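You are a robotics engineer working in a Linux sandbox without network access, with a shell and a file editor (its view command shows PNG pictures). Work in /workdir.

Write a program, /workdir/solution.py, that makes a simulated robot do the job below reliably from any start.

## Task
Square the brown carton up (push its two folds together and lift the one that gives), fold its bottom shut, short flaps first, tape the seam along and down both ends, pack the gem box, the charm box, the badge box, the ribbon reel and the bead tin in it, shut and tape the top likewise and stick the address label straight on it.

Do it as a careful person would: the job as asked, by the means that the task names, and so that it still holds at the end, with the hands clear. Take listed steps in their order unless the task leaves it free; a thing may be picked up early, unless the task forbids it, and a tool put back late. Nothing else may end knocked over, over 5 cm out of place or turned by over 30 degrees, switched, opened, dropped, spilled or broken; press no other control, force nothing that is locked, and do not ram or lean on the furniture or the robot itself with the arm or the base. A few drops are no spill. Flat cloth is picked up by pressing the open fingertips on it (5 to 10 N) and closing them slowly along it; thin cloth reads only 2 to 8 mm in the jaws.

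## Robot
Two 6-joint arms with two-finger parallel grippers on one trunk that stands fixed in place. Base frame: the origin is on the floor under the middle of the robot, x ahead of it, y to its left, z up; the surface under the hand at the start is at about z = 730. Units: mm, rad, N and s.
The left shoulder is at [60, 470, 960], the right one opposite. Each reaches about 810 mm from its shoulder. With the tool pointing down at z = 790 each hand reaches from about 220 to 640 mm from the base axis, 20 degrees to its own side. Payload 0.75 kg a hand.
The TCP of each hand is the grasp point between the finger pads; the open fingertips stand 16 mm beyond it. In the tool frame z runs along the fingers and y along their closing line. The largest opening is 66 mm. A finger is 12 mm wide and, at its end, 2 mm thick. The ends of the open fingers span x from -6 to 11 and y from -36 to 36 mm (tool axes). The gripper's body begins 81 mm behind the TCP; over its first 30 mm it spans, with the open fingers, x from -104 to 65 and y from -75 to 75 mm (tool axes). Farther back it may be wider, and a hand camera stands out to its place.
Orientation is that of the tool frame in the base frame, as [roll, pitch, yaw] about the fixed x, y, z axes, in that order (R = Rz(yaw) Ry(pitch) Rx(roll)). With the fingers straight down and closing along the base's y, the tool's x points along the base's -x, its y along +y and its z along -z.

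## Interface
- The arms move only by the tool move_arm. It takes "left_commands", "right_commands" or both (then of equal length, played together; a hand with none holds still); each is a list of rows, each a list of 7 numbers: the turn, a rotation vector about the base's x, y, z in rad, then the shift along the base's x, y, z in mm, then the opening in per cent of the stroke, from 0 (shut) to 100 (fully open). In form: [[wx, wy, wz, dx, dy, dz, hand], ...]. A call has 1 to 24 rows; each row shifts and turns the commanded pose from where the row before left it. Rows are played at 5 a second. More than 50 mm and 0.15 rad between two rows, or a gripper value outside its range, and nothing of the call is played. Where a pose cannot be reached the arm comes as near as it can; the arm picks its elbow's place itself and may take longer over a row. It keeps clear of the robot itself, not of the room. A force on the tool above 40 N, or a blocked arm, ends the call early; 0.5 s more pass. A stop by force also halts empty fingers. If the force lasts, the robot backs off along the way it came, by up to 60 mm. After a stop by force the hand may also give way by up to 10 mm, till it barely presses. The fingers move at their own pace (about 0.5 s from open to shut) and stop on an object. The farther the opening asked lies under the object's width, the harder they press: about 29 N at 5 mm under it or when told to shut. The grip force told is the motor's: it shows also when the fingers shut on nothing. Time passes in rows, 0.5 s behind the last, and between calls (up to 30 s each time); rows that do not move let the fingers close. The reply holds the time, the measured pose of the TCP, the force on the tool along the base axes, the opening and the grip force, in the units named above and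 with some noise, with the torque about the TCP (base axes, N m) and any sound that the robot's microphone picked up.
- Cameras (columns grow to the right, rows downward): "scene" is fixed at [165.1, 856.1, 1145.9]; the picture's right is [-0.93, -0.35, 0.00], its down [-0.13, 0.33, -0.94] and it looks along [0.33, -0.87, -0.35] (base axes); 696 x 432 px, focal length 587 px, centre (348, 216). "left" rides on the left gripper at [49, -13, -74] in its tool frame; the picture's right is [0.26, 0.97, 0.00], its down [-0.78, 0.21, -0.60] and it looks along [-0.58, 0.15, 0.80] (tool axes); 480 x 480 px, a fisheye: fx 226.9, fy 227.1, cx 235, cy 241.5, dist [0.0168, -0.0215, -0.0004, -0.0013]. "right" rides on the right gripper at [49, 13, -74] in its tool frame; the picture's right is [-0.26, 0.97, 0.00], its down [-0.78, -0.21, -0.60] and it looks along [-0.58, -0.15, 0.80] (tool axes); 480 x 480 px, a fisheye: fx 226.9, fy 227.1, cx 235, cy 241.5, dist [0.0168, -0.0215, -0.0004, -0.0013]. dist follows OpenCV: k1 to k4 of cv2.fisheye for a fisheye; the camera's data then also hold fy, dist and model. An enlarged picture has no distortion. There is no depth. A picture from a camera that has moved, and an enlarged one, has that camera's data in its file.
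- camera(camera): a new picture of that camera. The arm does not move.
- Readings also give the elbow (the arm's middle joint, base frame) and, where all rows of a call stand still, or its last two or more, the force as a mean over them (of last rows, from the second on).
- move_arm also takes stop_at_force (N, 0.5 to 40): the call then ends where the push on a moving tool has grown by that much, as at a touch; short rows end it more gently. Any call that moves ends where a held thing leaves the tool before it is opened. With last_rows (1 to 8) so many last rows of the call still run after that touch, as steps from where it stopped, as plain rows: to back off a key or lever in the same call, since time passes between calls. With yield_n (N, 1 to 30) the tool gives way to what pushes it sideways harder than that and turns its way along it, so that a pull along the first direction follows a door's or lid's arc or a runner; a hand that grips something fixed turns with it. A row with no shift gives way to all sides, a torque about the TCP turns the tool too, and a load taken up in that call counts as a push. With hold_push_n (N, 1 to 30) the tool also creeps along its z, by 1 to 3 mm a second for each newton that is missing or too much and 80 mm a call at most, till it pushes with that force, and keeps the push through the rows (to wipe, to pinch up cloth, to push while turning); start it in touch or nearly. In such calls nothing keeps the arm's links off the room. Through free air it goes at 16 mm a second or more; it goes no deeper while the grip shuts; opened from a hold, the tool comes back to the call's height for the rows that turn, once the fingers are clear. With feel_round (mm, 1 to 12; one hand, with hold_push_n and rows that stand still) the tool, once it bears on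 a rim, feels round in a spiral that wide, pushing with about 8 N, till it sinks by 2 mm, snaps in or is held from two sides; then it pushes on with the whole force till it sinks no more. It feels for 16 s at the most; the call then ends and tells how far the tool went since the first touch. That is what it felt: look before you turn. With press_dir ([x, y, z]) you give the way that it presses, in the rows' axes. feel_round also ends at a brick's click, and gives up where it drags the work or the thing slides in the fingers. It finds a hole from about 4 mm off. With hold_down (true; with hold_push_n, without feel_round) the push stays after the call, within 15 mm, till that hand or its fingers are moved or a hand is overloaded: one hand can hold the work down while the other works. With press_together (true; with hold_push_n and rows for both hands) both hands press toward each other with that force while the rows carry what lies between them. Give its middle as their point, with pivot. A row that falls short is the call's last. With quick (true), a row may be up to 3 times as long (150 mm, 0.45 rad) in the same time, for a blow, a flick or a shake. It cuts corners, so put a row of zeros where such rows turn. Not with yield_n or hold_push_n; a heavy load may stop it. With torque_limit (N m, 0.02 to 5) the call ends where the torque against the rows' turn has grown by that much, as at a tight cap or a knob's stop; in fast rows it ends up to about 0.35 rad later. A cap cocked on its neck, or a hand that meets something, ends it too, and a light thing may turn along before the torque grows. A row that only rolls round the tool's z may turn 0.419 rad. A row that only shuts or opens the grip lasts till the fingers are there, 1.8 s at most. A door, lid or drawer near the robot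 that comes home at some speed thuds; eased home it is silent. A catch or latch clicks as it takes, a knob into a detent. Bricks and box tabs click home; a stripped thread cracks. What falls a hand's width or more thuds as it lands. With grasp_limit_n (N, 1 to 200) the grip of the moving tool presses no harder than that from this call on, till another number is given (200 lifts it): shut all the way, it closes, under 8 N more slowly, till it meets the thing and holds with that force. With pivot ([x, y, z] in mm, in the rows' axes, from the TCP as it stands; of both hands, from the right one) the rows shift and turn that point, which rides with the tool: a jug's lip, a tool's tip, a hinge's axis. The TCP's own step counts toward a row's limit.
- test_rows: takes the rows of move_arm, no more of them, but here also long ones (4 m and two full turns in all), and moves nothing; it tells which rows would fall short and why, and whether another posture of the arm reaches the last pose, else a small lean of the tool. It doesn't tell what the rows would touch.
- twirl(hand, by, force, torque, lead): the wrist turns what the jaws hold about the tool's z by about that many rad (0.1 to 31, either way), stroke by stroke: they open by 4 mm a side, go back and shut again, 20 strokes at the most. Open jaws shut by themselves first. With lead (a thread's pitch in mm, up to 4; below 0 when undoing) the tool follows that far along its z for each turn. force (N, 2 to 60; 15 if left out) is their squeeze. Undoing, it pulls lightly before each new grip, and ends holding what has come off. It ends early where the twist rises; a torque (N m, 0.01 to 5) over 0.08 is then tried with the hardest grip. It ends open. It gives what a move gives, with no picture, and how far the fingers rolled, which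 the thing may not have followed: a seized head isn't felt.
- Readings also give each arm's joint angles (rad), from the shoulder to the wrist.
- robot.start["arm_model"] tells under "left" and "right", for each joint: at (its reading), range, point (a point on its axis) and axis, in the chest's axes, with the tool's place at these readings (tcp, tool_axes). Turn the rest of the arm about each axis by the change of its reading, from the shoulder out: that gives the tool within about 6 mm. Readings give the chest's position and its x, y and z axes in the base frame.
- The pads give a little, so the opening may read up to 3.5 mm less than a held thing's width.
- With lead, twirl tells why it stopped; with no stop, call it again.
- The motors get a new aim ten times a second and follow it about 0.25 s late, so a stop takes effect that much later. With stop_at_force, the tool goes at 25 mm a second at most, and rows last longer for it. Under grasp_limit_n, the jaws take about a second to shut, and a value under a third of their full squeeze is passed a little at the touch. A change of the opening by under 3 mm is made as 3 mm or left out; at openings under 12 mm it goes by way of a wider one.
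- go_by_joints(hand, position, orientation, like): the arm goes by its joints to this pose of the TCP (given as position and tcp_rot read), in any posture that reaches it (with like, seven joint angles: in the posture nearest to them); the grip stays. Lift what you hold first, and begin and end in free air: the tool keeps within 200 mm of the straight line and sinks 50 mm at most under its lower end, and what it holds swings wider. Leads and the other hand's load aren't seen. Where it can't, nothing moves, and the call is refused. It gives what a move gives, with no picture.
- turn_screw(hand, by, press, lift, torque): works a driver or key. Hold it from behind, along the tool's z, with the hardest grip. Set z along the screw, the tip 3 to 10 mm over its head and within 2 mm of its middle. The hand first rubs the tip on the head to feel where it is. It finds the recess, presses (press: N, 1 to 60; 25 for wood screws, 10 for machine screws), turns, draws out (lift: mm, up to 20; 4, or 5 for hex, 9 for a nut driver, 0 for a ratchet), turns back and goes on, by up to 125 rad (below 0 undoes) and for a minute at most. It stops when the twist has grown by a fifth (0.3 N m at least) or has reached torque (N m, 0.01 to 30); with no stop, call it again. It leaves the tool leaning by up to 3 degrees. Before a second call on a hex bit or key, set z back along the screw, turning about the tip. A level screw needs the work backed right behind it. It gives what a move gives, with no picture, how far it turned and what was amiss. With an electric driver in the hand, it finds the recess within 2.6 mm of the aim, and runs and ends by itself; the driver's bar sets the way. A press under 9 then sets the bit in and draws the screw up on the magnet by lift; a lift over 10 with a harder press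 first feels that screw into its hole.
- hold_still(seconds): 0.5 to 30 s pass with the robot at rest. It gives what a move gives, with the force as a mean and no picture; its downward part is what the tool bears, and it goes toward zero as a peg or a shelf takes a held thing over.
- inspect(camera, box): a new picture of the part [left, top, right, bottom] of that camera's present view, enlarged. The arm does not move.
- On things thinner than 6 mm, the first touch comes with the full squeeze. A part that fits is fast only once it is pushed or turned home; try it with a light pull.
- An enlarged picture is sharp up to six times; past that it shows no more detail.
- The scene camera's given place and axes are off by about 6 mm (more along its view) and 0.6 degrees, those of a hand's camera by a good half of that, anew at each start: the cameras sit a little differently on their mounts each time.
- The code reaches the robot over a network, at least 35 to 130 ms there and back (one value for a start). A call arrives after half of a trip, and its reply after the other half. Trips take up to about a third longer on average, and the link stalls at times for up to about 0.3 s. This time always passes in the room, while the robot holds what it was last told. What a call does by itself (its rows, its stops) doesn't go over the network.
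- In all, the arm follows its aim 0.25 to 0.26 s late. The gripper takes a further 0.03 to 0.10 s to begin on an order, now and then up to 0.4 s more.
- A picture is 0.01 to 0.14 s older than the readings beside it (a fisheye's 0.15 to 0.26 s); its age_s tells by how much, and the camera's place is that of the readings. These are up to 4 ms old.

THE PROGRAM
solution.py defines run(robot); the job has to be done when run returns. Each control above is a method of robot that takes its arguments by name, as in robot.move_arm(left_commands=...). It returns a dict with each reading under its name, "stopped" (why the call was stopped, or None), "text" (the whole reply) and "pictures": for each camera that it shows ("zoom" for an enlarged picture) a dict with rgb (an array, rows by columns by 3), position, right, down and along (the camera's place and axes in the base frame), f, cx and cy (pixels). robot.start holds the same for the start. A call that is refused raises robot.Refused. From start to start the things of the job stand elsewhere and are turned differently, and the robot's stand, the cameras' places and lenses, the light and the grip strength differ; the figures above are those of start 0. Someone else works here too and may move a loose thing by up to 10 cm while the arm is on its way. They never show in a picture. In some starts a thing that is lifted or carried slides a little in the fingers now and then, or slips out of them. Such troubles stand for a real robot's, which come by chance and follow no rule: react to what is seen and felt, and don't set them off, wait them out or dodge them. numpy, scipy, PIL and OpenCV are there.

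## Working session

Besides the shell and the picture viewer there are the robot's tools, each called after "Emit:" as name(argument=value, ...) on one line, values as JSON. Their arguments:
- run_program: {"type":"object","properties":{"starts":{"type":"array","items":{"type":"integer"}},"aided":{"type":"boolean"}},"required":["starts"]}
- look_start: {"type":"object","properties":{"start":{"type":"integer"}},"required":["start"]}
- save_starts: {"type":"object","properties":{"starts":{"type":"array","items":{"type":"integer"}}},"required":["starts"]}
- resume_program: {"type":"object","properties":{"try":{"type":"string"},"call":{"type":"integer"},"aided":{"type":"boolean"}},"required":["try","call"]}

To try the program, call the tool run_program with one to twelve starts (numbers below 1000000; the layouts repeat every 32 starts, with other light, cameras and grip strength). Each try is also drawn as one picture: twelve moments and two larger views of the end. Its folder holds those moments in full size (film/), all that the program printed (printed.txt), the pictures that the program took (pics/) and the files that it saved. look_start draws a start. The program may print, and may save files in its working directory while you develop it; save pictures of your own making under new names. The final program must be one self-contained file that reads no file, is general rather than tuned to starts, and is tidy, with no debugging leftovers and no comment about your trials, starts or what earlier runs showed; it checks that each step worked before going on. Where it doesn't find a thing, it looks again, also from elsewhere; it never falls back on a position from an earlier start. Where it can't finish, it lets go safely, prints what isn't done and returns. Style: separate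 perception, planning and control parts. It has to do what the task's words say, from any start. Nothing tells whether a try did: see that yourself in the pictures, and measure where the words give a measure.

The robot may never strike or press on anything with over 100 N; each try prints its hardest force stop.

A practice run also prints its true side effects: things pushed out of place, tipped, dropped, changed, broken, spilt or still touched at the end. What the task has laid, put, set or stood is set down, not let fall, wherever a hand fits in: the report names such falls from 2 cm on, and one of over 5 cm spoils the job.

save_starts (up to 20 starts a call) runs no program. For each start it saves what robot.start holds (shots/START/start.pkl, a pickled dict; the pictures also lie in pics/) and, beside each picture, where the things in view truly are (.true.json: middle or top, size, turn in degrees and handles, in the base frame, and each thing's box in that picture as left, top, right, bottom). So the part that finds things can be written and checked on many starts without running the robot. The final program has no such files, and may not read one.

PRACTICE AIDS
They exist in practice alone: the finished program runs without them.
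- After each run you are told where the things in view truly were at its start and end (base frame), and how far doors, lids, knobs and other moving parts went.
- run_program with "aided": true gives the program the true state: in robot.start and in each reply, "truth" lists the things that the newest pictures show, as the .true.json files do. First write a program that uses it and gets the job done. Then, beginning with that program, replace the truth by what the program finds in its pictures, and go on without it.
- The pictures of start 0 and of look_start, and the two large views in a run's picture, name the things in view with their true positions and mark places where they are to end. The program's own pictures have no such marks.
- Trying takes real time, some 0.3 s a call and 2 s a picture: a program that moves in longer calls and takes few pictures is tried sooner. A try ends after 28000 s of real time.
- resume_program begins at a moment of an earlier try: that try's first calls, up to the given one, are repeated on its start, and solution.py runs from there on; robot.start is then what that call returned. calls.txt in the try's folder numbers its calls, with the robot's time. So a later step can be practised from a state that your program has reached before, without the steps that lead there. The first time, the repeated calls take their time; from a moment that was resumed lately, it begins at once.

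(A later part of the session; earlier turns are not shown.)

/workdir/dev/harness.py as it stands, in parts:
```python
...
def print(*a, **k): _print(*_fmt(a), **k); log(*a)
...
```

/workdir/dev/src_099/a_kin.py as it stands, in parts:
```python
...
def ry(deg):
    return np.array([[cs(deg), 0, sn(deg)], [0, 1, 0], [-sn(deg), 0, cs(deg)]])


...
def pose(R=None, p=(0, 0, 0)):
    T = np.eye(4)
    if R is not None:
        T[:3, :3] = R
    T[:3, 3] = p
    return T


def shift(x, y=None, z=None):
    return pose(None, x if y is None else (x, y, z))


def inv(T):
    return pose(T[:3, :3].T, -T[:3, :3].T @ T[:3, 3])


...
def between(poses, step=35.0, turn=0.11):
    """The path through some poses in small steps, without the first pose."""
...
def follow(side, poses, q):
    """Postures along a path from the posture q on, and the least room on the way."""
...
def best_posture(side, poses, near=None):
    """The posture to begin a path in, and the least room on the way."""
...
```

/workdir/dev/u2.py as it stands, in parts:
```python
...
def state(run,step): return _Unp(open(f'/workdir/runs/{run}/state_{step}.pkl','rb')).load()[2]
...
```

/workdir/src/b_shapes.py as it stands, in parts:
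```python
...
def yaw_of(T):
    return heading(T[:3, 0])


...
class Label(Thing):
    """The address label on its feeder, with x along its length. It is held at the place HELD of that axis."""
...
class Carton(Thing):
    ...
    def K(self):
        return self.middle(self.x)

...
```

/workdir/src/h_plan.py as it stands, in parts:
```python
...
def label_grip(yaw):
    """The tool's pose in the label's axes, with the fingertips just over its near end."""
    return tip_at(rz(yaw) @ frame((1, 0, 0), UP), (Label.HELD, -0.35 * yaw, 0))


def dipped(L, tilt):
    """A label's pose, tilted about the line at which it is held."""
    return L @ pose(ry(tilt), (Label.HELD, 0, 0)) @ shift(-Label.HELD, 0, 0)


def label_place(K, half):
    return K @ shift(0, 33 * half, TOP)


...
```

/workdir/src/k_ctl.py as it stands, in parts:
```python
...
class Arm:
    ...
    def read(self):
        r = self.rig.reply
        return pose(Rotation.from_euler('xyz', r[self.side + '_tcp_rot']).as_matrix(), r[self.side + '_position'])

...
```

```bash
cd /workdir/src; cat g_route.py; cat k_ctl.py
```

```text
# ---------------------------------------------------------------- planning: ways through the room
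class Stuck(Exception):
    """A step cannot be carried out."""


class Slipped(Stuck):
    """Something has left the fingers."""


REST = vec(0.1, -0.45, 2.05, 0.0, 1.2, 0.0)


def clearance(points, solids):
    return min((s.distance(points).min() for s in solids), default=999.0)


def arm_points(side, q, load):
    T, joints, _ = chain(side, q)
    under_forearm = np.linspace(joints[3], joints[2], 5) - 30 * UP
    return np.vstack([apply(T, load), under_forearm])


def hand_solids(T):
    return [block((-28, 26), (-62, 62), (-73, 16), T), block((-116, 63), (-76, 76), (-137, -70), T),
            block((-45, 45), (-45, 45), (-250, -137), T)]


def forearm(side, q):
    elbow, wrist = chain(side, q)[1][2:4]
    return block((-30, 30), (-30, 30), (0, FORE), pose(frame(wrist - elbow, np.cross(UP, wrist - elbow)), elbow))


def raised(side, q, by):
    T = chain(side, q)[0]
    back = unit((shoulder(side) - T[:3, 3]) * (1, 1, 0))
    higher = joints_for(side, shift(by * (UP + 0.5 * back)) @ T, q)
    if higher is None or room(higher) < 0.03 or np.abs(higher - q).max() > 0.9:
        return q - vec(0, by / 450, 0, 0, 0, 0)
    return higher


def route(side, q0, q1, solids, load):
    """Postures by which an arm gets from q0 to q1 with its hand, and what it holds, clear of some solids."""
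    free = lambda q: clearance(arm_points(side, q, load), solids)
    ends = free(q0), free(q1)
    wanted = np.clip(min(ends) - 3, 0, 20)
    ups = [(raised(side, q0, h), raised(side, q1, h)) for h in (70.0, 160.0)]
    ways = [[]] + [way for a, b in ups for way in ([a], [b], [a, b])]
    a, b = ups[1]
    for bend in (REST[4], 0.3):
        home = [np.r_[REST[:3], q[3], bend * np.sign(q[4]), q[5]] for q in (q0, q1)]
        ways += [[a, *home, b], [a, (a + home[0]) / 2, (b + home[1]) / 2, b]]
    tried = []
    for way in ways:
        stops = [q0, *way, q1]
        room_left = np.array([free(q) for a, b in zip(stops, stops[1:]) for q in np.linspace(a, b, 2 + int(np.abs(b - a).max() / 0.1))])
        if room_left.min() >= wanted:
            return stops[1:]
        tried.append(((np.maximum(wanted - room_left, 0) ** 2).sum(), room_left.min(), stops[1:]))
    _, least, stops = min(tried, key=lambda t: t[0])
    if least < min(0.0, *ends) - 7:
        raise Stuck('no clear way for the %s hand' % side)
    return stops


def choose(options, margins, enough):
    """The first option whose margins are all enough, or else the one that lacks least; also its least margin."""
    best, chosen = np.inf, None
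    for option in options:
        lack, least = 0.0, np.inf
        for m in margins(option):
            lack, least = lack + max(enough - m, 0) ** 3, min(least, m)
            if lack >= best:
                break
        else:
            best, chosen = lack, (option, least)
            if not lack:
                break
    return chosen


def swept(poses, points=hand_points()):
    return np.vstack([apply(T, points) for T in poses])


def margin(side, poses, solids=(), points=hand_points()):
    """How well a hand can follow a path, in mm: its clearance, with 150 mm for each rad that its joints have left."""
    joints = 150 * best_posture(side, poses)[1]
    return joints if joints < -50 else min(joints, clearance(swept(poses, points), solids))


def by_cost(*choices):
    """All combinations from some lists of (value, cost), the cheapest first."""
    combined = sorted(itertools.product(*choices), key=lambda c: sum(cost for _, cost in c))
    return [tuple(value for value, _ in c) for c in combined]


def around(middle, reach, step, cost=1.0):
    """Values round a middle, each with a cost that grows with its distance from there."""
    return [(middle + d, cost * (d / reach) ** 2) for d in np.arange(-reach, reach + 1e-6, step)]


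def aimed(side, eye, target, roll, dip=0.0):
    """The tool pose whose camera stands at `eye` and has `target` in the free part of its picture."""
    z = unit(np.asarray(target, float) - eye)
    out = unit((np.asarray(eye) - shoulder(side)) * (1, 1, 0))
    return tip_at(frame(z, np.cross(UP, out)) @ rz(roll) @ ry(dip), eye, (49, -13 * SIDE[side], -74))


def outlook(side, target, distance, rise, turn, solids, load):
    """A tool pose to look at a target from: about `rise` degrees above it, `turn` degrees round from the shoulder."""
    home = heading(shoulder(side) - target)

    def pose_for(turn, rise, distance, roll):
        eye = target + distance * rz(home + turn) @ vec(cs(rise), 0, sn(rise))
        return aimed(side, eye, target, roll, 12)

    options = by_cost(around(turn, 60, 20, 2), around(rise, 24, 12), around(distance, 50, 50), around(0, 60, 30))
    return pose_for(*choose(options, lambda o: [margin(side, [pose_for(*o)], solids, load)], 25)[0])


# ---------------------------------------------------------------- control
STIFFNESS = vec(60, 300, 250, 40, 50, 10)
FRICTION_PLAY = vec(4, 12, 6, 2.5, 2.5, 4.5) * 1e-3


def floats(*parts):
    return [float(x) for part in parts for x in np.ravel(part)]


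class Arm:
    """One arm: how its readings err, where it is to be, and what it was last told (exactly so if `in_step`)."""
    idle, holds, in_step, way_out = True, None, False, None

    def __init__(self, side, rig):
        self.side, self.rig = side, rig
        self.offsets, self.camera, self.white = np.zeros(6), None, None
        self.grip = 100.0
        self.load, self.weight = np.zeros((0, 3)), 0.0
        self.bias = np.zeros(6)
        self.assume(self.read)

    @property
    def read(self):
        r = self.rig.reply
        return pose(Rotation.from_euler('xyz', r[self.side + '_tcp_rot']).as_matrix(), r[self.side + '_position'])

    @property
    def q(self):
        told = np.delete(self.rig.reply[self.side + '_joint angles'], 2)
        q = joints_for(self.side, self.read, told)
        return told if q is None or np.abs(q - told).max() > 0.03 else q

    @property
    def at(self):
        """Where the tool truly is."""
        return chain(self.side, self.q + self.offsets)[0]

    @property
    def goal(self):
        return chain(self.side, self.aim + self.offsets)[0]

    @property
    def lag(self):
        return self.at[:3, 3] - self.goal[:3, 3]

    @property
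    def width(self):
        return self.rig.reply[self.side + '_width']

    @property
    def busy(self):
        return self.holds is not None or self.push.any()

    @property
    def points(self):
        """Points on the hand and on what it holds, in the tool's axes."""
        return np.vstack([hand_points(self.width), self.load])

    def place(self, view):
        """Put a view of this arm's camera where that camera truly was."""
        view.tool, view.on_tool, view.white = chain(self.side, view.q + self.offsets)[0], self.camera, self.white
        view.T = view.tool @ self.camera

    def assume(self, commanded):
        """Start anew from the measured posture, with this as the pose last commanded."""
        self.aim = self.q
        self.commanded = commanded
        sent = joints_for(self.side, commanded, self.aim)
        self.sent = self.aim if sent is None else sent
        self.way, self.push = np.zeros(6), np.zeros(3)

    def give(self, q, force):
        """How far the soft joints must be told ahead to bear the arm's weight and to push with a force."""
        T, pts, axes = chain(self.side, q)
        torque = np.einsum('ij,ij->i', axes, np.cross((T[:3, 3] - pts) / 1000, force + self.weight * UP))
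        out = np.cross(axes[1], UP) / 1000
        hand = pts[3] + 0.3 * (T[:3, 3] - pts[3])
        return torque / STIFFNESS - vec(0, 0.04 * (hand - pts[1]) @ out, 0.03 * (hand - pts[2]) @ out, 0, 0, 0)

    def order(self, q, force):
        """The joint angles to command so that the readings come to q."""
        self.way = np.clip(self.way + (q - self.aim) / 0.002, -1, 1)
        self.aim, self.push = q, force
        return q + self.bias + self.way * FRICTION_PLAY + self.give(q, force)


class Rig:
    """Moves the arms in true poses and takes pictures."""

    def __init__(self, robot):
        self.robot, self.reply = robot, robot.start
        self.arm = {s: Arm(s, self) for s in SIDE}

    def _play(self, orders, **options):
        """Command lists of joint angles."""
        poses = {s: [self.arm[s].commanded] for s in orders}
        for row in zip(*orders.values()):
            ends = {s: chain(s, q)[0] for s, q in zip(orders, row)}
            n = max(1, *(math.ceil(max(d / 49, a / 0.145)) for d, a in (gap(poses[s][-1], ends[s]) for s in orders)))
            for s in orders:
                poses[s] += [blend(poses[s][-1], ends[s], (i + 1) / n) for i in range(n)]
        for first in range(0, len(next(iter(poses.values()))) - 1, 24):
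            part = {s: p[first:first + 25] for s, p in poses.items()}
            rows = {s + '_commands': [floats(rotvec(B[:3, :3] @ A[:3, :3].T), B[:3, 3] - A[:3, 3], self.arm[s].grip)
                                      for A, B in zip(p, p[1:])] for s, p in part.items()}
            self.reply = self.robot.move_arm(**rows, **options)
            text = self.reply['text']
            short = [max(float(d), 50 * float(a)) for d, a in re.findall(r'short by ([\d.]+) mm and ([\d.]+) rad', text)]
            if self.reply['stopped'] or ('out of reach' in text and max(short, default=99) > 7):
                self._broke_off(part)
                raise Slipped('the grip was lost') if 'left the tool' in text else Stuck('a move ended early')
            for s in orders:
                self.arm[s].commanded = part[s][-1]
                self.arm[s].in_step &= not short
        for s in orders:
            self.arm[s].sent = orders[s][-1]

    def _broke_off(self, part):
        for s, arm in self.arm.items():
            arm.in_step = False
            if 'measured one' in self.reply['text']:
                arm.assume(arm.read)
            elif s in part:
                passed = between(part[s][:1] + part[s], 2.0, 0.01)
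                arm.assume(min(passed, key=lambda T: np.dot(gap(T, arm.read), (1, 30))))

    def move(self, left=None, right=None, grip=None, push=None, step=35.0, turn=0.11):
        """Lead the tools along straight lines through poses; at the end they push with the forces given."""
        paths = {s: p if isinstance(p, list) else [p] for s, p in zip(SIDE, (left, right)) if p is not None}
        dense = {s: [self.arm[s].goal] for s in paths}
        for ends in zip(*paths.values()):
            starts = [p[-1] for p in dense.values()]
            n = max(1, *(math.ceil(max(d / step, a / turn)) for d, a in map(gap, starts, ends)))
            for s, A, B in zip(paths, starts, ends):
                dense[s] += [blend(A, B, (i + 1) / n) for i in range(n)]
        postures_ = {}
        for s in paths:
            arm = self.arm[s]
            postures_[s], least = follow(s, dense[s][1:], arm.aim + arm.offsets)
            if least < -0.15:
                raise Stuck('the %s hand cannot reach its place' % s)
        orders = {}
        for s, qs in postures_.items():
            arm = self.arm[s]
            forces = np.linspace(arm.push, np.array((push or {}).get(s, (0, 0, 0)), float), len(qs) + 1)[1:]
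            orders[s] = [arm.order(q - arm.offsets, f) for q, f in zip(qs, forces)]
        for s, opening in (grip or {}).items():
            self.arm[s].grip = 100 * min(opening / STROKE, 1.0)
        self._play(orders)

    def settle(self, *sides, within=1.0):
        """Make up for what the tools still lack of their goals, in free air."""
        for _ in range(3):
            orders = {}
            for s in sides:
                arm = self.arm[s]
                d, a = gap(arm.at, arm.goal)
                if d > within or a > 0.012 * within:
                    lack = arm.aim - arm.q
                    arm.bias = arm.sent - arm.q - arm.way * FRICTION_PLAY - arm.give(arm.aim, arm.push)
                    arm.way = np.where(np.abs(lack) > 0.001, np.sign(lack), arm.way)
                    orders[s] = [arm.order(arm.aim, arm.push)] * 2
            if not orders:
                return
            self._play(orders)
        for s in sides:
            log('      unsettled', s, self.arm[s].lag, self.arm[s].bias * 1000)
            if np.linalg.norm(self.arm[s].lag) > 8:
                self.arm[s].bias = np.zeros(6)
                raise Stuck('the %s hand meets something' % s)

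    def fingers(self, **openings):
        for s, opening in openings.items():
            self.arm[s].grip = 100 * min(opening / STROKE, 1.0)
        self._play({s: [self.arm[s].sent] * 3 for s in openings})

    @contextlib.contextmanager
    def light_grip(self, side, force):
        """For a while, a hand that grips much harder than with this force grips only with that."""
        limit = lambda newtons: self._play({side: [self.arm[side].sent] * 2}, grasp_limit_n=newtons)
        limit(force if self.reply[side + '_finger_force'] > 1.25 * force else 200)
        try:
            yield
        finally:
            limit(200)

    def wait(self, seconds):
        self.reply = self.robot.hold_still(seconds=seconds)

    def jump(self, side, q):
        """Go to a posture close by with the robot's own joint move, which can pass a straight wrist."""
        arm = self.arm[side]
        sent = q + arm.give(q, np.zeros(3))
        T = chain(side, sent)[0]
        self.reply = self.robot.go_by_joints(
            hand=side, position=floats(T[:3, 3]), like=floats(np.insert(sent, 2, 0)),
            orientation=floats(Rotation.from_matrix(T[:3, :3]).as_euler('xyz')))
        arm.assume(T)
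        arm.aim, arm.sent, arm.in_step = q, sent, True

    def swing(self, side, stops, pace=1.0):
        """Turn the joints evenly from one true posture to the next."""
        arm, orders = self.arm[side], []
        arm.bias = np.zeros(6)
        if not arm.in_step:
            with contextlib.suppress(self.robot.Refused):
                self.jump(side, arm.aim)

        def leg(b):
            a = arm.aim
            fine = [chain(side, q)[0] for q in np.linspace(a, b, 11)]
            n = max(np.abs(b - a).max() / 0.2, *(10 * max(d / 44, w / 0.135) for d, w in map(gap, fine, fine[1:])))
            return [arm.order(q, np.zeros(3)) for q in np.linspace(a, b, math.ceil(n / pace + 1e-6) + 1)[1:]]

        for q in stops:
            q = q - arm.offsets
            if q[4] * arm.aim[4] < 0:
                before, after = (arm.aim + q) / 2, (arm.aim + q) / 2
                before[4], after[4] = 0.3 * np.sign(arm.aim[4]), 0.3 * np.sign(q[4])
                self._play({side: orders + leg(before)})
                self.jump(side, after)
                orders = []
            orders += leg(q)
        self._play({side: orders})
        if np.abs(arm.q - arm.aim).max() > 0.8:
            arm.assume(arm.commanded)
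            raise Stuck('the %s arm took another posture' % side)

    def look(self, side):
        arm = self.arm[side]
        self.wait(0.5)
        view = View(self.robot.camera(camera=side)['pictures'][side])
        view.side, view.q, view.opening, view.on_tool = side, arm.q, arm.width, inv(arm.read) @ view.T
        if arm.camera is not None:
            arm.place(view)
        return view
```

```bash
cd /workdir/dev; cat g25.py; cat u2.py | head -80; grep -h "pinch" ../runs/09[6-9]_*/log.txt ../runs/100_*/log.txt | grep -o "\[.*\]" | tr -d '[],' | tr ' ' '\n' | sed 's/np.float64(//; s/)//' | awk '{printf "%d\n", $1}' | sort -n | uniq -c | tr '\n' ';'
```

```text
exec(open('lay.py').read())
c=state('099_start125','stand'); w=c.world; g=w.gun; g.home=g.T; S=w.solids(g); H=g.T
for b in ((450,-314,20),(450,-330,0),(450,-320,-15),(400,-330,5),(450,-230,-20),(480,-250,-30)):
    g.put(on_table(*b,g.x[3])); t=time.time(); print(b,'body',round(clearance(points_of(g.solids()),S)),gun_taking(g,S)); G=gun_place(g,S); p=gun_dragging(g,G,S); why('right',p,S,hand_points(48)); print('   ',(inv(g.T)@p[3])[:3,3], (inv(g.T)@p[3])[:3,2]*100, (inv(g.T)@p[3])[0,0].round(),round(time.time()-t))
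import time,json,glob,pickle,os,sys
for _f in sorted(glob.glob('/workdir/src/[a-y]_*.py')): exec(compile(open(_f).read(),_f,'exec'))
exec('\n'.join(open('/workdir/dev/util.py').read().split('\n')[2:]).replace('def ortho','def ortho0').replace('def grid','def tile'))
np.set_printoptions(precision=2,suppress=True,linewidth=200)
def loadviews(run,name='survey'):
    ds,extra=pickle.load(open(f'/workdir/runs/{run}/{name}.pkl','rb')); out=[]
    for d in ds:
        v=View.__new__(View); v.__dict__.update(d); v.tints={}; out.append(v)
    return out,extra
def calibrated(run):
    f=f'/tmp/cal2_{run}.pkl'; V,T=loadviews(run)
    if not os.path.exists(f): pickle.dump(calibrate(V),open(f,'wb'))
    c,marks,n=pickle.load(open(f,'rb')); T['marks']=marks
    for v in V: v.on_tool=c[v.side][1]; v.tool=chain(v.side,v.q+c[v.side][0])[0]; v.T=v.tool@v.on_tool
    for s in SIDE:
        W=[v for v in V if v.side==s]; w=table_white(W)
        for v in W: v.white=w
    return V,T,c
def overlay(v,parts,crop=None,s=3,step=4,base=None):
    im=cv2.resize(v.rgb if base is None else np.dstack([(np.clip(v.tint(base),0,1)*255).astype(np.uint8)]*3),None,fx=s,fy=s,interpolation=cv2.INTER_CUBIC); A=[]
    for col,so in parts.items():
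        k,own,n=outline(v,so,step)
        if not len(k): continue
        px=(v.project(placed(so,k,own))+0.5)*s-0.5; A.append(px)
        for p in px: cv2.circle(im,tuple(np.round(p).astype(int).tolist()),1,(0,255,0),-1)
    if crop and A:
        A=np.vstack(A); c=((A.min(0)+A.max(0))/2).astype(int); c=np.clip(c,crop//2,480*s-crop//2); im=im[c[1]-crop//2:c[1]+crop//2,c[0]-crop//2:c[0]+crop//2]
    return im
class _Unp(pickle.Unpickler):
    def persistent_load(self,n): return None if n=='log' else globals()[n]
    def find_class(self,m,n): return globals()[n] if n in globals() and not m.startswith(('numpy','scipy','builtins')) else super().find_class(m,n)
def state(run,step): return _Unp(open(f'/workdir/runs/{run}/state_{step}.pkl','rb')).load()[2]
def anystate(run):
    f=sorted(glob.glob(f'/workdir/runs/{run}/state_*.pkl')) or sorted(glob.glob('/workdir/runs/*_%s/state_*.pkl'%run.split('_')[1]))[-1:]
    return _Unp(open(f[0],'rb')).load()[2]
class views:
    def __init__(self,run):
        self.c=anystate(run); self.f=picfiles(run); self.L={}; last={}
        for n,name,kw,r in readlog(run):
            last={**last,**r}
            if name=='camera' and kw['camera'] in SIDE and n in self.f: self.L[n]=(kw,last)
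    def __iter__(self): return iter(self.L)
    def __getitem__(self,n):
        kw,r=self.L[n]; side=kw['camera']; self.c.reply=r; arm=self.c.arm[side]; p=dict(r['pictures'][side]); p['rgb']=np.array(Image.open(self.f[n]).convert('RGB'))
        v=View(p); v.side,v.q,v.opening=side,arm.q,arm.width; arm.place(v); v.screens=[self.c.world.aisle]+hand_solids(self.c.arm[other(side)].at); v.truth={t['name']:t for t in r.get('truth',[])}; return v
    284 0;      1 12;      1 13;      1 15;     16 16;     30 17;     56 18;     28 19;      1 35;      1 40;      2 44;      2 45;      1 51;      2 53;      1 159;      3 169;      2 170;      3 171;      3 172;      3 173;      4 174;      1 175;      4 176;      1 180;      1 186;      1 187;      1 189;      1 196;      1 201;      1 203;      1 208;      1 215;      1 238;      1 257;      1 510;      1 517;      1 521;      1 522;      1 524;      1 527;      1 531;      2 535;      1 552;      1 555;      2 556;      1 559;      1 565;      1 569;      1 570;      1 571;      1 572;      1 582;      1 599;      1 610;      1 611;      1 629;      1 642;      1 646;      1 651;      1 656;      1 665;      1 672;      1 694;      1 700;      1 736;      1 753;      1 868;      1 869;
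```

```bash
cd /workdir/dev; grep -n "^label\|^ *label\|drawn\|laid\|cannot reach" ../runs/100_*/log.txt | cut -c1-200 | head -70; grep -n "def follow" -A22 ../src/a_kin.py; grep -n "def best_posture" -A14 ../src/a_kin.py; grep -n "def room" -A6 ../src/a_kin.py; cat ../src/m_crew.py | sed -n 1,110p
```

```text
../runs/100_start128/log.txt:329:[1064] laid [-0.5  0.5  2. ]
../runs/100_start128/log.txt:330:[1070]    drawn 30 [-1.8  0.8  3.1]
../runs/100_start129/log.txt:219:[740] laid [0.7 1.2 2.3]
../runs/100_start129/log.txt:220:[745]    drawn 30 [-0.   1.1  2.2]
../runs/100_start131/log.txt:234:[803] laid [0.1 0.5 1.7]
../runs/100_start131/log.txt:235:[808]    drawn 30 [-21.   16.   -7.3]
../runs/100_start131/log.txt:236:[810]    drawn 55 [-0.8 -1.  -0.4]
../runs/100_start132/log.txt:215:[816] laid [2.7 0.1 3.2]
../runs/100_start132/log.txt:216:[822]    drawn 30 [-2.1 -0.5 -1.2]
../runs/100_start132/log.txt:217:[822] the right hand cannot reach its place; backing off
../runs/100_start134/log.txt:188:[718] laid [ 1.4 -1.4  1.1]
../runs/100_start134/log.txt:189:[723]    drawn 30 [-1.2  0.5  1.4]
../runs/100_start137/log.txt:187:[702] laid [0.8 1.2 2.4]
../runs/100_start137/log.txt:188:[707]    drawn 30 [-0.5  0.8  1.7]
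../runs/100_start138/log.txt:187:[711] laid [ 1.6 -1.2  1.2]
../runs/100_start138/log.txt:188:[716]    drawn 30 [-0.2  0.3  0.4]
../runs/100_start138/log.txt:189:[716] the right hand cannot reach its place; backing off
../runs/100_start139/log.txt:179:[654] laid [ 1.5 -1.2  1.6]
../runs/100_start139/log.txt:180:[659]    drawn 30 [-0.2 -0.2  1.2]
../runs/100_start140/log.txt:234:[796] laid [2.1 1.5 4.8]
../runs/100_start140/log.txt:235:[801]    drawn 30 [0.1 2.2 3.6]
../runs/100_start140/log.txt:236:[801] the right hand cannot reach its place; backing off
../runs/100_start148/log.txt:185:[721] laid [ 2.2 -0.3  1.7]
../runs/100_start148/log.txt:186:[726]    drawn 30 [-0.1  0.8  0.4]
../runs/100_start154/log.txt:230:[786] laid [ 2.5 -1.6  1.3]
../runs/100_start154/log.txt:231:[791]    drawn 30 [1.3 0.3 0.5]
../runs/100_start157/log.txt:37:[281] the right hand cannot reach its place; backing off
../runs/100_start157/log.txt:41:[289] the right hand cannot reach its place; backing off
../runs/100_start157/log.txt:50:[307] the right hand cannot reach its place; backing off
../runs/100_start157/log.txt:52:[311] the right hand cannot reach its place; backing off
../runs/100_start157/log.txt:66:[360] the right hand cannot reach its place; backing off
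../runs/100_start157/log.txt:237:[887] laid [ 2.5 -0.1  0.9]
../runs/100_start157/log.txt:238:[894]    drawn 30 [0.6 0.6 0.2]
183:def follow(side, poses, q):
184-    """Postures along a path from the posture q on, and the least room on the way."""
185-    out, least = [], room(q)
186-    for T in poses:
187-        nxt = joints_for(side, T, q)
188-        if nxt is None:
189-            return None, -9.0
190-        least = min(least, room(nxt), 1.0 - np.abs(nxt - q).max())
191-        q = nxt
192-        out.append(q)
193-    return out, least
194-
195-
196-def best_posture(side, poses, near=None):
197-    """The posture to begin a path in, and the least room on the way."""
198-    way = between(poses, 60.0, 0.2)
199-    found = [(follow(side, way, q)[1], q) for q in postures(side, poses[0])]
200-    if not found:
201-        return None, -9.0
202-    away = (lambda q: 0.0) if near is None else (lambda q: 0.01 * np.abs(q - near).sum())
203-    least, q = max(found, key=lambda f: min(f[0], 0.2) - away(f[1]))
204-    return q, least
196:def best_posture(side, poses, near=None):
197-    """The posture to begin a path in, and the least room on the way."""
198-    way = between(poses, 60.0, 0.2)
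199-    found = [(follow(side, way, q)[1], q) for q in postures(side, poses[0])]
200-    if not found:
201-        return None, -9.0
202-    away = (lambda q: 0.0) if near is None else (lambda q: 0.01 * np.abs(q - near).sum())
203-    least, q = max(found, key=lambda f: min(f[0], 0.2) - away(f[1]))
204-    return q, least
177:def room(q):
178-    """How far in rad a posture is from the joints' ends and a straight wrist; 150 mm of spare reach count as a rad."""
179-    spare = 604 - (UPPER + FORE) * math.cos((q[2] - BEND) / 2)
180-    return min((q - LOW).min(), (HIGH - q).min(), spare / 150, abs(q[4]) - 0.1)
181-
182-
183-def follow(side, poses, q):


# ---------------------------------------------------------------- control: getting about and looking
# where the camera stands, what it looks at, and its roll: for the left hand, and mirrored for the right
SURVEY = (((380, 370, 1080), (470, 360), 0), ((400, 530, 1060), (470, 540), 0), ((500, 330, 1060), (590, 330), 0),
          ((440, 120, 1010), (400, 0), -45), ((380, 90, 1080), (450, 30), 0), ((540, 70, 950), (650, -50), 75),
          ((220, 0, 1090), (600, 150), 45), ((270, 100, 1070), (750, 200), 105), ((240, 180, 1030), (600, -100), 15),
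          ((230, 470, 1120), (450, 100), -45), ((530, 460, 950), (500, -50), 45), ((270, 490, 990), (550, 150), 30),
          ((230, 450, 1050), (550, 150), 90))
CARTON_OUTLOOKS = (('left', 340, 50, 20), ('right', 340, 50, -20))
GUN_OUTLOOK = 'right', 260, 65


class Crew(Rig):
    """The two arms among the things on the table."""

    def __init__(self, robot):
        super().__init__(robot)
        self.world = World()

    def obstacles(self, side, *without):
        mate = self.arm[other(side)]
        carried = [s.moved(mate.at @ mate.held) for s in mate.holds.own_solids()] if mate.holds else []
        return self.world.solids(*without) + [self.world.top, forearm(mate.side, mate.q + mate.offsets), *hand_solids(mate.at), *carried]

    def go(self, side, q, *without):
        arm = self.arm[side]
        self.swing(side, route(side, arm.aim + arm.offsets, q, self.obstacles(side, *without), arm.points))

    def fly(self, side, *path):
        """Bring a hand to the beginning of a path, in a posture from which it can follow the rest."""
        arm = self.arm[side]
        q = best_posture(side, path, arm.aim + arm.offsets)[0]
        if q is None:
            raise Stuck('the %s hand cannot reach its place' % side)
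        mate = self.arm[other(side)]
        if mate.idle and clearance(swept(path, arm.points), hand_solids(mate.at)) < 30:
            self.rest(mate.side)
        self.go(side, q)
        arm.idle, arm.way_out = False, None

    def rest(self, side):
        arm = self.arm[side]
        if np.abs(arm.aim + arm.offsets - REST)[:3].max() > 0.05:
            self.go(side, np.r_[REST[:3], arm.aim[3], 0.5 * np.sign(arm.aim[4]), arm.aim[5]])
        arm.idle = True

    def look(self, side):
        view = super().look(side)
        if self.arm[side].camera is not None:
            view.screens = [self.world.aisle] + hand_solids(self.arm[other(side)].at)
        return view

    def look_at(self, side, target, distance, rise, turn=0.0):
        arm = self.arm[side]
        arm.grip = arm.grip if arm.holds else 100.0
        self.fly(side, outlook(side, target, distance, rise, turn, self.obstacles(side), arm.points))
        arm.idle = True
        return self.look(side)

    def survey(self):
        """Look the table over, learn from that how the arms and cameras truly stand, and find everything."""
        self.wait(1.0)
        self.go('left', REST)
        views = []
        for side in ('right', 'left'):
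            mirror = vec(1, SIDE[side], 1)
            for eye, target, roll in SURVEY:
                self.go(side, joints_for(side, aimed(side, eye * mirror, (*target, 750) * mirror, roll * SIDE[side]), REST))
                views.append(self.look(side))
            self.go(side, REST)
        found, marks, rays = calibrate(views)
        if rays < 500:
            raise Stuck('the cameras see too little to be calibrated')
        for side, arm in self.arm.items():
            arm.offsets, arm.camera = found[side]
            arm.white = table_white([v for v in views if v.side == side])
        for v in views:
            self.arm[v.side].place(v)
        world = self.world
        world.table, world.edge, world.board = TABLE, table_edge(views), board_solid(marks)
        missing = [thing for thing in world.loose if not sighted(thing, views, world)]
        for thing in missing:
            self.seek(thing)
        world.table = np.median([thing.x[3] for thing in world.loose])
        for thing in world.loose:
            thing.x[3] = (thing.x[3] + world.table) / 2
        world.gun.home = world.gun.T

    def seek(self, thing):
        """Look for a thing all over the table, with the hands that are free."""
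        views = []
        places = [(self.world.edge + x, y) for y in range(-540, 541, 180) for x in (110, 290)]
        for place in sorted([*places, thing.hint], key=lambda p: np.linalg.norm(np.subtract(p, thing.hint))):
            side = 'left' if place[1] >= 0 else 'right'
            if not self.arm[side].busy:
                views.append(self.look_at(side, vec(*place, TABLE), 330, 65))
                if sighted(thing, views[-4:], self.world):
                    return
        raise Stuck('the %s is nowhere to be seen' % thing.name)

    def find(self, thing, *outlooks):
        """Look at a thing from some outlooks (hand, distance, rise, turn) till it is seen where it was expected."""
        for _ in range(4):
            thing.x[3], expected = self.world.table, thing.centre
            views = [self.look_at(side, expected, *outlook_) for side, *outlook_ in outlooks]
            if not sighted(thing, views, self.world):
                self.seek(thing)
            elif np.linalg.norm(thing.centre - expected) < 0.25 * thing.size:
                thing.doubts, thing.sure = (), True
```

```bash
cd /workdir/dev; sed -n 110,210p ../src/m_crew.py; for s in 132 138 140 131 134; do grep -a "label" ../runs/100_start$s/printed.txt | head -5; ls ../runs/100_start$s/ | tr '\n' ' '; done
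```

```text
                thing.doubts, thing.sure = (), True
                return views
        raise Stuck('the %s cannot be made out' % thing.name)

    def find_carton(self):
        """The carton, looked at anew unless nothing has happened to it since the last time."""
        carton = self.world.carton
        if not carton.sure:
            for arm in self.arm.values():
                arm.idle = not arm.busy
            self.find(carton, *((other(s) if self.arm[s].holds else s, *rest) for s, *rest in CARTON_OUTLOOKS))
        return carton

    def update(self, thing, *views):
        """Make sure that a thing is still about where it was; tells how far it has moved."""
        expected = thing.centre
        if not sighted(thing, views, self.world, False):
            raise Stuck('the %s is not where it was' % thing.name)
        return np.linalg.norm(thing.centre - expected)

    def hold(self, side, thing, held, taken_at, weight=0.0):
        """Take note that a hand holds a thing, and of the pose in which it can put it back."""
        arm = self.arm[side]
        arm.holds, arm.held, arm.taken_at, arm.weight = thing, held, taken_at, weight
        arm.load, thing.in_hand = apply(held, points_of(thing.own_solids())), True

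    def let_go(self, side, T=None):
        arm = self.arm[side]
        if T is not None:
            arm.holds.put(T)
        arm.holds.in_hand = False
        arm.holds, arm.load, arm.weight = None, np.zeros((0, 3)), 0.0

    def in_hand(self, side, thing, held):
        """See how a thing sits in a hand."""
        if self.arm[side].width < 10:
            raise Stuck('the %s has slipped out' % thing.name)
        held = seen_in_hand(thing, super().look(side), held)
        if held is None:
            raise Stuck('the %s sits askew in the fingers' % thing.name)
        return held

    def put_back(self, side):
        arm = self.arm[side]
        place = arm.taken_at
        self.fly(side, above(place, 120), place)
        self.move(**{side: above(place, 2)}, step=15)
        self.fingers(**{side: STROKE})
        self.let_go(side)
        self.move(**{side: [drawn_back(above(place, 2), 20), above(drawn_back(place, 20), 80)]}, step=15)

    def back_off(self, sides):
        """Take some hands off the work, with what they hold put back."""
        self.world.carton.sure = False
        with contextlib.suppress(Stuck):
            self.move(**{side: self.arm[side].at for side in sides}, step=10)
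        for side in sides:
            arm = self.arm[side]
            if arm.holds is self.world.label:
                return
            if arm.holds and arm.width < 10:
                self.let_go(side)
            if not arm.holds:
                with contextlib.suppress(Stuck):
                    self.fingers(**{side: min(arm.width + 15, STROKE)})
        for side in sides:
            arm = self.arm[side]
            if not arm.idle:
                ways = arm.way_out, above(drawn_back(arm.goal, 40), 70), above(arm.goal, 40), drawn_back(arm.goal, 60)
                for way_out in (way for way in ways if way is not None):
                    with contextlib.suppress(Stuck):
                        self.move(**{side: way_out}, step=15)
                        break
        for side in sorted(sides, key=lambda s: self.arm[s].busy):
            with contextlib.suppress(Stuck, self.robot.Refused):
                if self.arm[side].holds:
                    self.put_back(side)
                self.rest(side)

    def clear_away(self):
        """Leave both hands empty and away from the work."""
        for side, arm in self.arm.items():
            with contextlib.suppress(Stuck, self.robot.Refused):
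                if arm.holds:
                    self.put_back(side)
                self.rest(side)

    def height(self, side, T):
        """How much higher the fingertips are than in the pose T."""
        tips = np.vstack(finger_points(self.arm[side].width))
        return apply(self.arm[side].at, tips)[:, 2].min() - apply(T, tips)[:, 2].min()

    def touch(self, side, T):
        """Set the fingertips down on what lies under the pose T; tells how much higher than there it is."""
        self.move(**{side: above(T, 12)})
        self.move(**{side: above(T, 9)})
        self.settle(side)
        self.move(**{side: above(T, -3)}, step=3)
        return self.height(side, T)
   table 732.2 E 239 gun [ 451.  -228.4] label [ 410.7 -412.2    3.8] shares [ 7.8  9.5  9.8  8.8 10.   9.5  8.5  9.8]
label -40.0 40 1
   label [-4.5 -1.2 -0.5 12.5] 0.91
     at [822] stick_label:2522 lay_label:2507 draw_off:2475 move:1679
   label on top [-3.4 33.   0.2]
calls.txt film film.png log.pkl log.txt pics printed.txt solution.py src.py state_label.key state_label.pkl state_pack.key state_pack.pkl state_square.key state_square.pkl state_stand.key state_stand.pkl state_survey.key state_survey.pkl state_tape.key state_tape.pkl state_tape2.key state_tape2.pkl state_turn.key state_turn.pkl    table 727.2 E 249 gun [ 458.7 -179.5] label [ 514.  -347.    17.9] shares [9.1 9.2 7.9 8.4 8.7 9.5 9.7 9.6]
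label -20.0 25.0 1
   label [-2.5  0.7  0.  15.4] 0.92
     at [716] stick_label:2522 lay_label:2507 draw_off:2475 move:1679
   label on top [-4.9 34.6  0. ]
calls.txt film film.png log.pkl log.txt pics printed.txt solution.py src.py state_label.key state_label.pkl state_pack.key state_pack.pkl state_square.key state_square.pkl state_stand.key state_stand.pkl state_survey.key state_survey.pkl state_tape.key state_tape.pkl state_tape2.key state_tape2.pkl state_turn.key state_turn.pkl    table 729.8 E 241 gun [ 445.6 -234.6] label [ 557.4 -416.6   28. ] shares [ 9.3  9.3  9.1  9.3  9.8  9.2  9.9 10. ]
label -20.0 25.0 1
   label [-2.1  0.4 -0.1 16.5] 0.97
     at [801] stick_label:2522 lay_label:2507 draw_off:2475 move:1679
   label on top [-4.8 30.4  0.5]
calls.txt film film.png log.pkl log.txt pics printed.txt solution.py src.py state_label.key state_label.pkl state_pack.key state_pack.pkl state_square.key state_square.pkl state_stand.key state_stand.pkl state_survey.key state_survey.pkl state_tape.key state_tape.pkl state_tape2.key state_tape2.pkl state_turn.key state_turn.pkl    table 729.5 E 241 gun [ 452.  -330.1] label [ 590.3 -507.4   23.8] shares [9.1 9.2 9.3 8.5 9.4 7.2 8.9 9.8]
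label -30.0 25.0 1
   label [-2.2 -1.6 -0.6 15.1] 0.74
   label on top [-2.5 35.5 -0.3]
== label 844 (cpu 1) [431 -73 153  88]
calls.txt film film.png log.pkl log.txt pics printed.txt solution.py src.py state_label.key state_label.pkl state_pack.key state_pack.pkl state_square.key state_square.pkl state_stand.key state_stand.pkl state_survey.key state_survey.pkl state_tape.key state_tape.pkl state_tape2.key state_tape2.pkl state_turn.key state_turn.pkl    table 728.9 E 239 gun [ 448.5 -278.8] label [ 464.8 -438.8   -0. ] shares [9.2 9.  9.8 9.8 9.9 9.8 9.6 9.8]
label -10.0 30.0 1
   label [-1.1  1.8  1.  18.3] 0.92
   label on top [-6.3 32.   0.6]
== label 755 (cpu 1) [419 -70 148  88]
calls.txt film film.png log.pkl log.txt pics printed.txt solution.py src.py state_label.key state_label.pkl state_pack.key state_pack.pkl state_square.key state_square.pkl state_stand.key state_stand.pkl state_survey.key state_survey.pkl state_tape.key state_tape.pkl state_tape2.key state_tape2.pkl state_turn.key state_turn.pkl 
```

```bash
cd /workdir/dev; cat > g30.py <<'E'
exec(open('lay.py').read())
for s,yaw,half in ((132,-40,1),(138,-20,1),(140,-20,1),(131,-30,1),(134,-10,1)):
    c=state(f'100_start{s}','label'); w=c.world; K=w.carton.K
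    held=inv(label_grip(yaw))@pose(ry(15),(Label.HELD,0,0))@shift(-Label.HELD,0,0)
    lay=lambda back,up,tilt=30: dipped(label_place(K,half)@shift(-back,0,up),tilt)@inv(inv(label_grip(yaw)))
    print(s,K[:3,3],yaw_of(K))
    q=best_posture('right',[lay(0,110),lay(0,8),lay(60,80)])
    print(q)
    for t in (30,45,55,70):
      for p in ((0,10),(30,20),(40,45),(60,80)):
        qs,l=follow('right',between([lay(0,110),lay(0,8),lay(0,10,t),lay(30,20,t) if p[0] else lay(0,10,t),lay(*p,t)],20,0.1),q[0]); print('  ',t,p,round(l,2),None if qs is None else qs[-1])
E
python3 g30.py; grep -n "def label_in_hand" -A26 ../src/e_see.py
```

```text
132 [458. -32. 780.] 166.658708449021
(array([ 0.,  1.,  1.,  1.,  2., -1.]), -9.0)
   30 (0, 10) 0.08 [ 0.  1.  1.  1.  2. -1.]
   30 (30, 20) -0.08 [ 0.  1.  0.  1.  2. -1.]
   30 (40, 45) -9.0 None
   30 (60, 80) -9.0 None
   45 (0, 10) 0.08 [ 0.  1.  1.  1.  1. -1.]
   45 (30, 20) 0.08 [ 0.  1.  1.  1.  1. -1.]
   45 (40, 45) 0.08 [ 0.  1.  1.  1.  2. -1.]
   45 (60, 80) -9.0 None
   55 (0, 10) 0.08 [ 0.  1.  1.  1.  1. -1.]
   55 (30, 20) 0.08 [ 0.  1.  1.  1.  1. -1.]
   55 (40, 45) 0.08 [ 0.  1.  1.  1.  1. -1.]
   55 (60, 80) 0.08 [ 0.  1.  1.  1.  2. -1.]
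   70 (0, 10) 0.08 [ 0.  1.  1.  1.  1. -1.]
   70 (30, 20) 0.08 [ 0.  1.  1.  1.  1. -1.]
   70 (40, 45) 0.08 [ 0.  1.  1.  1.  1. -1.]
   70 (60, 80) 0.08 [ 0.  1.  1.  1.  1. -1.]
138 [413. -13. 775.] 155.0917835992908
(array([ 0.,  1.,  1.,  1.,  2., -0.]), -9.0)
   30 (0, 10) 0.15 [ 0.  1.  1.  1.  2. -1.]
   30 (30, 20) 0.08 [ 0.  1.  1.  1.  2. -1.]
   30 (40, 45) 0.08 [ 0.  1.  1.  1.  2. -1.]
   30 (60, 80) -9.0 None
   45 (0, 10) 0.15 [ 1.  1.  1.  1.  1. -1.]
   45 (30, 20) 0.15 [ 0.  1.  1.  1.  1. -1.]
   45 (40, 45) 0.15 [ 0.  1.  1.  1.  2. -1.]
   45 (60, 80) 0.09 [ 0.  1.  1.  1.  2. -1.]
   55 (0, 10) 0.15 [ 1.  1.  1.  1.  1. -1.]
   55 (30, 20) 0.15 [ 1.  1.  1.  1.  1. -1.]
   55 (40, 45) 0.15 [ 1.  1.  1.  1.  1. -1.]
   55 (60, 80) 0.15 [ 0.  1.  1.  1.  2. -1.]
   70 (0, 10) 0.15 [ 1.  1.  1.  1.  1. -1.]
   70 (30, 20) 0.15 [ 1.  1.  1.  1.  1. -1.]
   70 (40, 45) 0.15 [ 1.  1.  1.  1.  1. -1.]
   70 (60, 80) 0.15 [ 1.  1.  1.  0.  1. -1.]
140 [409. -31. 778.] 157.3931129636938
(array([ 0.,  1.,  1.,  1.,  2., -1.]), -9.0)
   30 (0, 10) 0.17 [ 0.  1.  1.  1.  2. -1.]
   30 (30, 20) 0.09 [ 0.  1.  1.  1.  2. -1.]
   30 (40, 45) 0.08 [ 0.  1.  1.  1.  2. -1.]
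   30 (60, 80) -9.0 None
   45 (0, 10) 0.17 [ 1.  1.  1.  1.  1. -1.]
   45 (30, 20) 0.17 [ 0.  1.  1.  1.  2. -1.]
   45 (40, 45) 0.17 [ 0.  1.  1.  1.  2. -1.]
   45 (60, 80) 0.09 [ 0.  1.  1.  1.  2. -1.]
   55 (0, 10) 0.17 [ 1.  1.  1.  1.  1. -1.]
   55 (30, 20) 0.17 [ 1.  1.  1.  1.  1. -1.]
   55 (40, 45) 0.17 [ 0.  1.  1.  1.  1. -1.]
   55 (60, 80) 0.17 [ 0.  1.  1.  1.  2. -1.]
   70 (0, 10) 0.17 [ 1.  1.  1.  1.  1. -1.]
   70 (30, 20) 0.17 [ 1.  1.  1.  1.  1. -1.]
   70 (40, 45) 0.17 [ 1.  1.  1.  1.  1. -1.]
   70 (60, 80) 0.17 [ 1.  1.  1.  0.  1. -1.]
131 [431. -73. 777.] 152.5299711564963
(array([ 0.,  1.,  1.,  1.,  2., -1.]), 0.3258510264780959)
   30 (0, 10) 0.34 [ 0.  1.  1.  1.  1. -1.]
   30 (30, 20) 0.3 [ 0.  1.  1.  1.  2. -1.]
   30 (40, 45) 0.3 [ 0.  1.  1.  1.  2. -1.]
   30 (60, 80) 0.3 [ 0.  1.  1.  1.  2. -1.]
   45 (0, 10) 0.34 [ 0.  1.  1.  1.  1. -1.]
   45 (30, 20) 0.34 [ 0.  1.  1.  1.  1. -1.]
   45 (40, 45) 0.34 [ 0.  1.  1.  1.  1. -1.]
   45 (60, 80) 0.34 [ 0.  1.  1.  1.  1. -1.]
   55 (0, 10) 0.34 [ 0.  1.  2.  1.  1. -1.]
   55 (30, 20) 0.34 [ 0.  1.  1.  1.  1. -1.]
   55 (40, 45) 0.34 [ 0.  1.  1.  1.  1. -1.]
   55 (60, 80) 0.34 [ 0.  1.  1.  1.  1. -1.]
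   70 (0, 10) 0.34 [ 1.  1.  2.  1.  1. -1.]
   70 (30, 20) 0.34 [ 0.  1.  2.  1.  1. -1.]
   70 (40, 45) 0.34 [ 0.  1.  2.  1.  1. -1.]
   70 (60, 80) 0.34 [ 0.  1.  1.  1.  1. -1.]
134 [419. -70. 776.] 148.38916406773757
(array([ 0.,  1.,  1.,  1.,  2., -1.]), 0.050275935135015666)
   30 (0, 10) 0.21 [ 0.  1.  1.  1.  2. -1.]
   30 (30, 20) 0.15 [ 0.  1.  1.  1.  2. -1.]
   30 (40, 45) 0.15 [ 0.  1.  1.  1.  2. -1.]
   30 (60, 80) 0.05 [ 0.  1.  1.  1.  2. -0.]
   45 (0, 10) 0.21 [ 0.  1.  1.  1.  1. -1.]
   45 (30, 20) 0.21 [ 0.  1.  1.  1.  2. -1.]
   45 (40, 45) 0.21 [ 0.  1.  1.  1.  2. -1.]
   45 (60, 80) 0.15 [ 0.  1.  1.  1.  2. -1.]
   55 (0, 10) 0.21 [ 1.  1.  1.  1.  1. -1.]
   55 (30, 20) 0.21 [ 0.  1.  1.  1.  1. -1.]
   55 (40, 45) 0.21 [ 0.  1.  1.  1.  2. -1.]
   55 (60, 80) 0.21 [ 0.  1.  1.  1.  2. -1.]
   70 (0, 10) 0.21 [ 1.  1.  1.  0.  1. -1.]
   70 (30, 20) 0.21 [ 1.  1.  1.  0.  1. -1.]
   70 (40, 45) 0.21 [ 1.  1.  1.  0.  1. -1.]
   70 (60, 80) 0.21 [ 0.  1.  1.  0.  1. -1.]
197:def label_in_hand(label, views, tool, held):
198-    """The held label's pose in the tool's axes, from the pose that it should have; None if it is not there."""
199-    grip = shift(label.HELD, 0, 0)
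200-    slid = lambda x: held @ grip @ pose(rz(x[2]), (x[0], x[1], 0)) @ inv(grip)
201-    model = lambda x: {'white': label.drooping(tool @ slid(x), x[3])}
202-    found = [fit(views, model, vec(0, 0, turn, droop), (3, 6, 10, 15), 4, (16, 10, 5, 3))
203-             for turn in (0, -10, 10) for droop in (5, 25)]
204-    label.match = max(found, key=lambda m: m.hits * m.share)
205-    return slid(label.match.x) if label.match.share >= 0.4 and label.match.hits >= 15 else None
206-
207-
208-def label_on_top(label, views, K):
209-    """The label's place and turn on the top of a carton; None if it is not there."""
210-    model = lambda x: label.parts_at(on_table(*x))
211-    match = locate(views, model, vec(*K[:2, 3], yaw_of(K), K[2, 3] + TOP), (10, 10, 10, 2), 70, np.arange(-20, 21, 10), 5)
212-    L = inv(K) @ on_table(*match.x)
213-    return (*L[:2, 3], yaw_of(L)) if match.share >= 0.4 and match.hits >= 20 else None
214-
215-
216-def tape_shown(views, K):
217-    """For each stretch of the seam and of both ends, how much redder it is than the card beside it; infinite for one
218-    that no view shows."""
219-    stretches = [((s, 0, TOP), UP) for s in np.linspace(-90, 90, 11)]
220-    stretches += [((end * (LONG + BOARD), 0, TOP - z), vec(end, 0, 0)) for end in (1, -1) for z in (18, 28)]
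221-    across = np.outer([(7, 10, 13), (-7, -10, -13), (42, 48, 54), (-42, -48, -54)], (0, 1, 0))
222-    logs = [np.log(cv2.GaussianBlur(v.rgb.astype(np.float32), (0, 0), 0.7) + 5) for v in views]
223-    found = []
```

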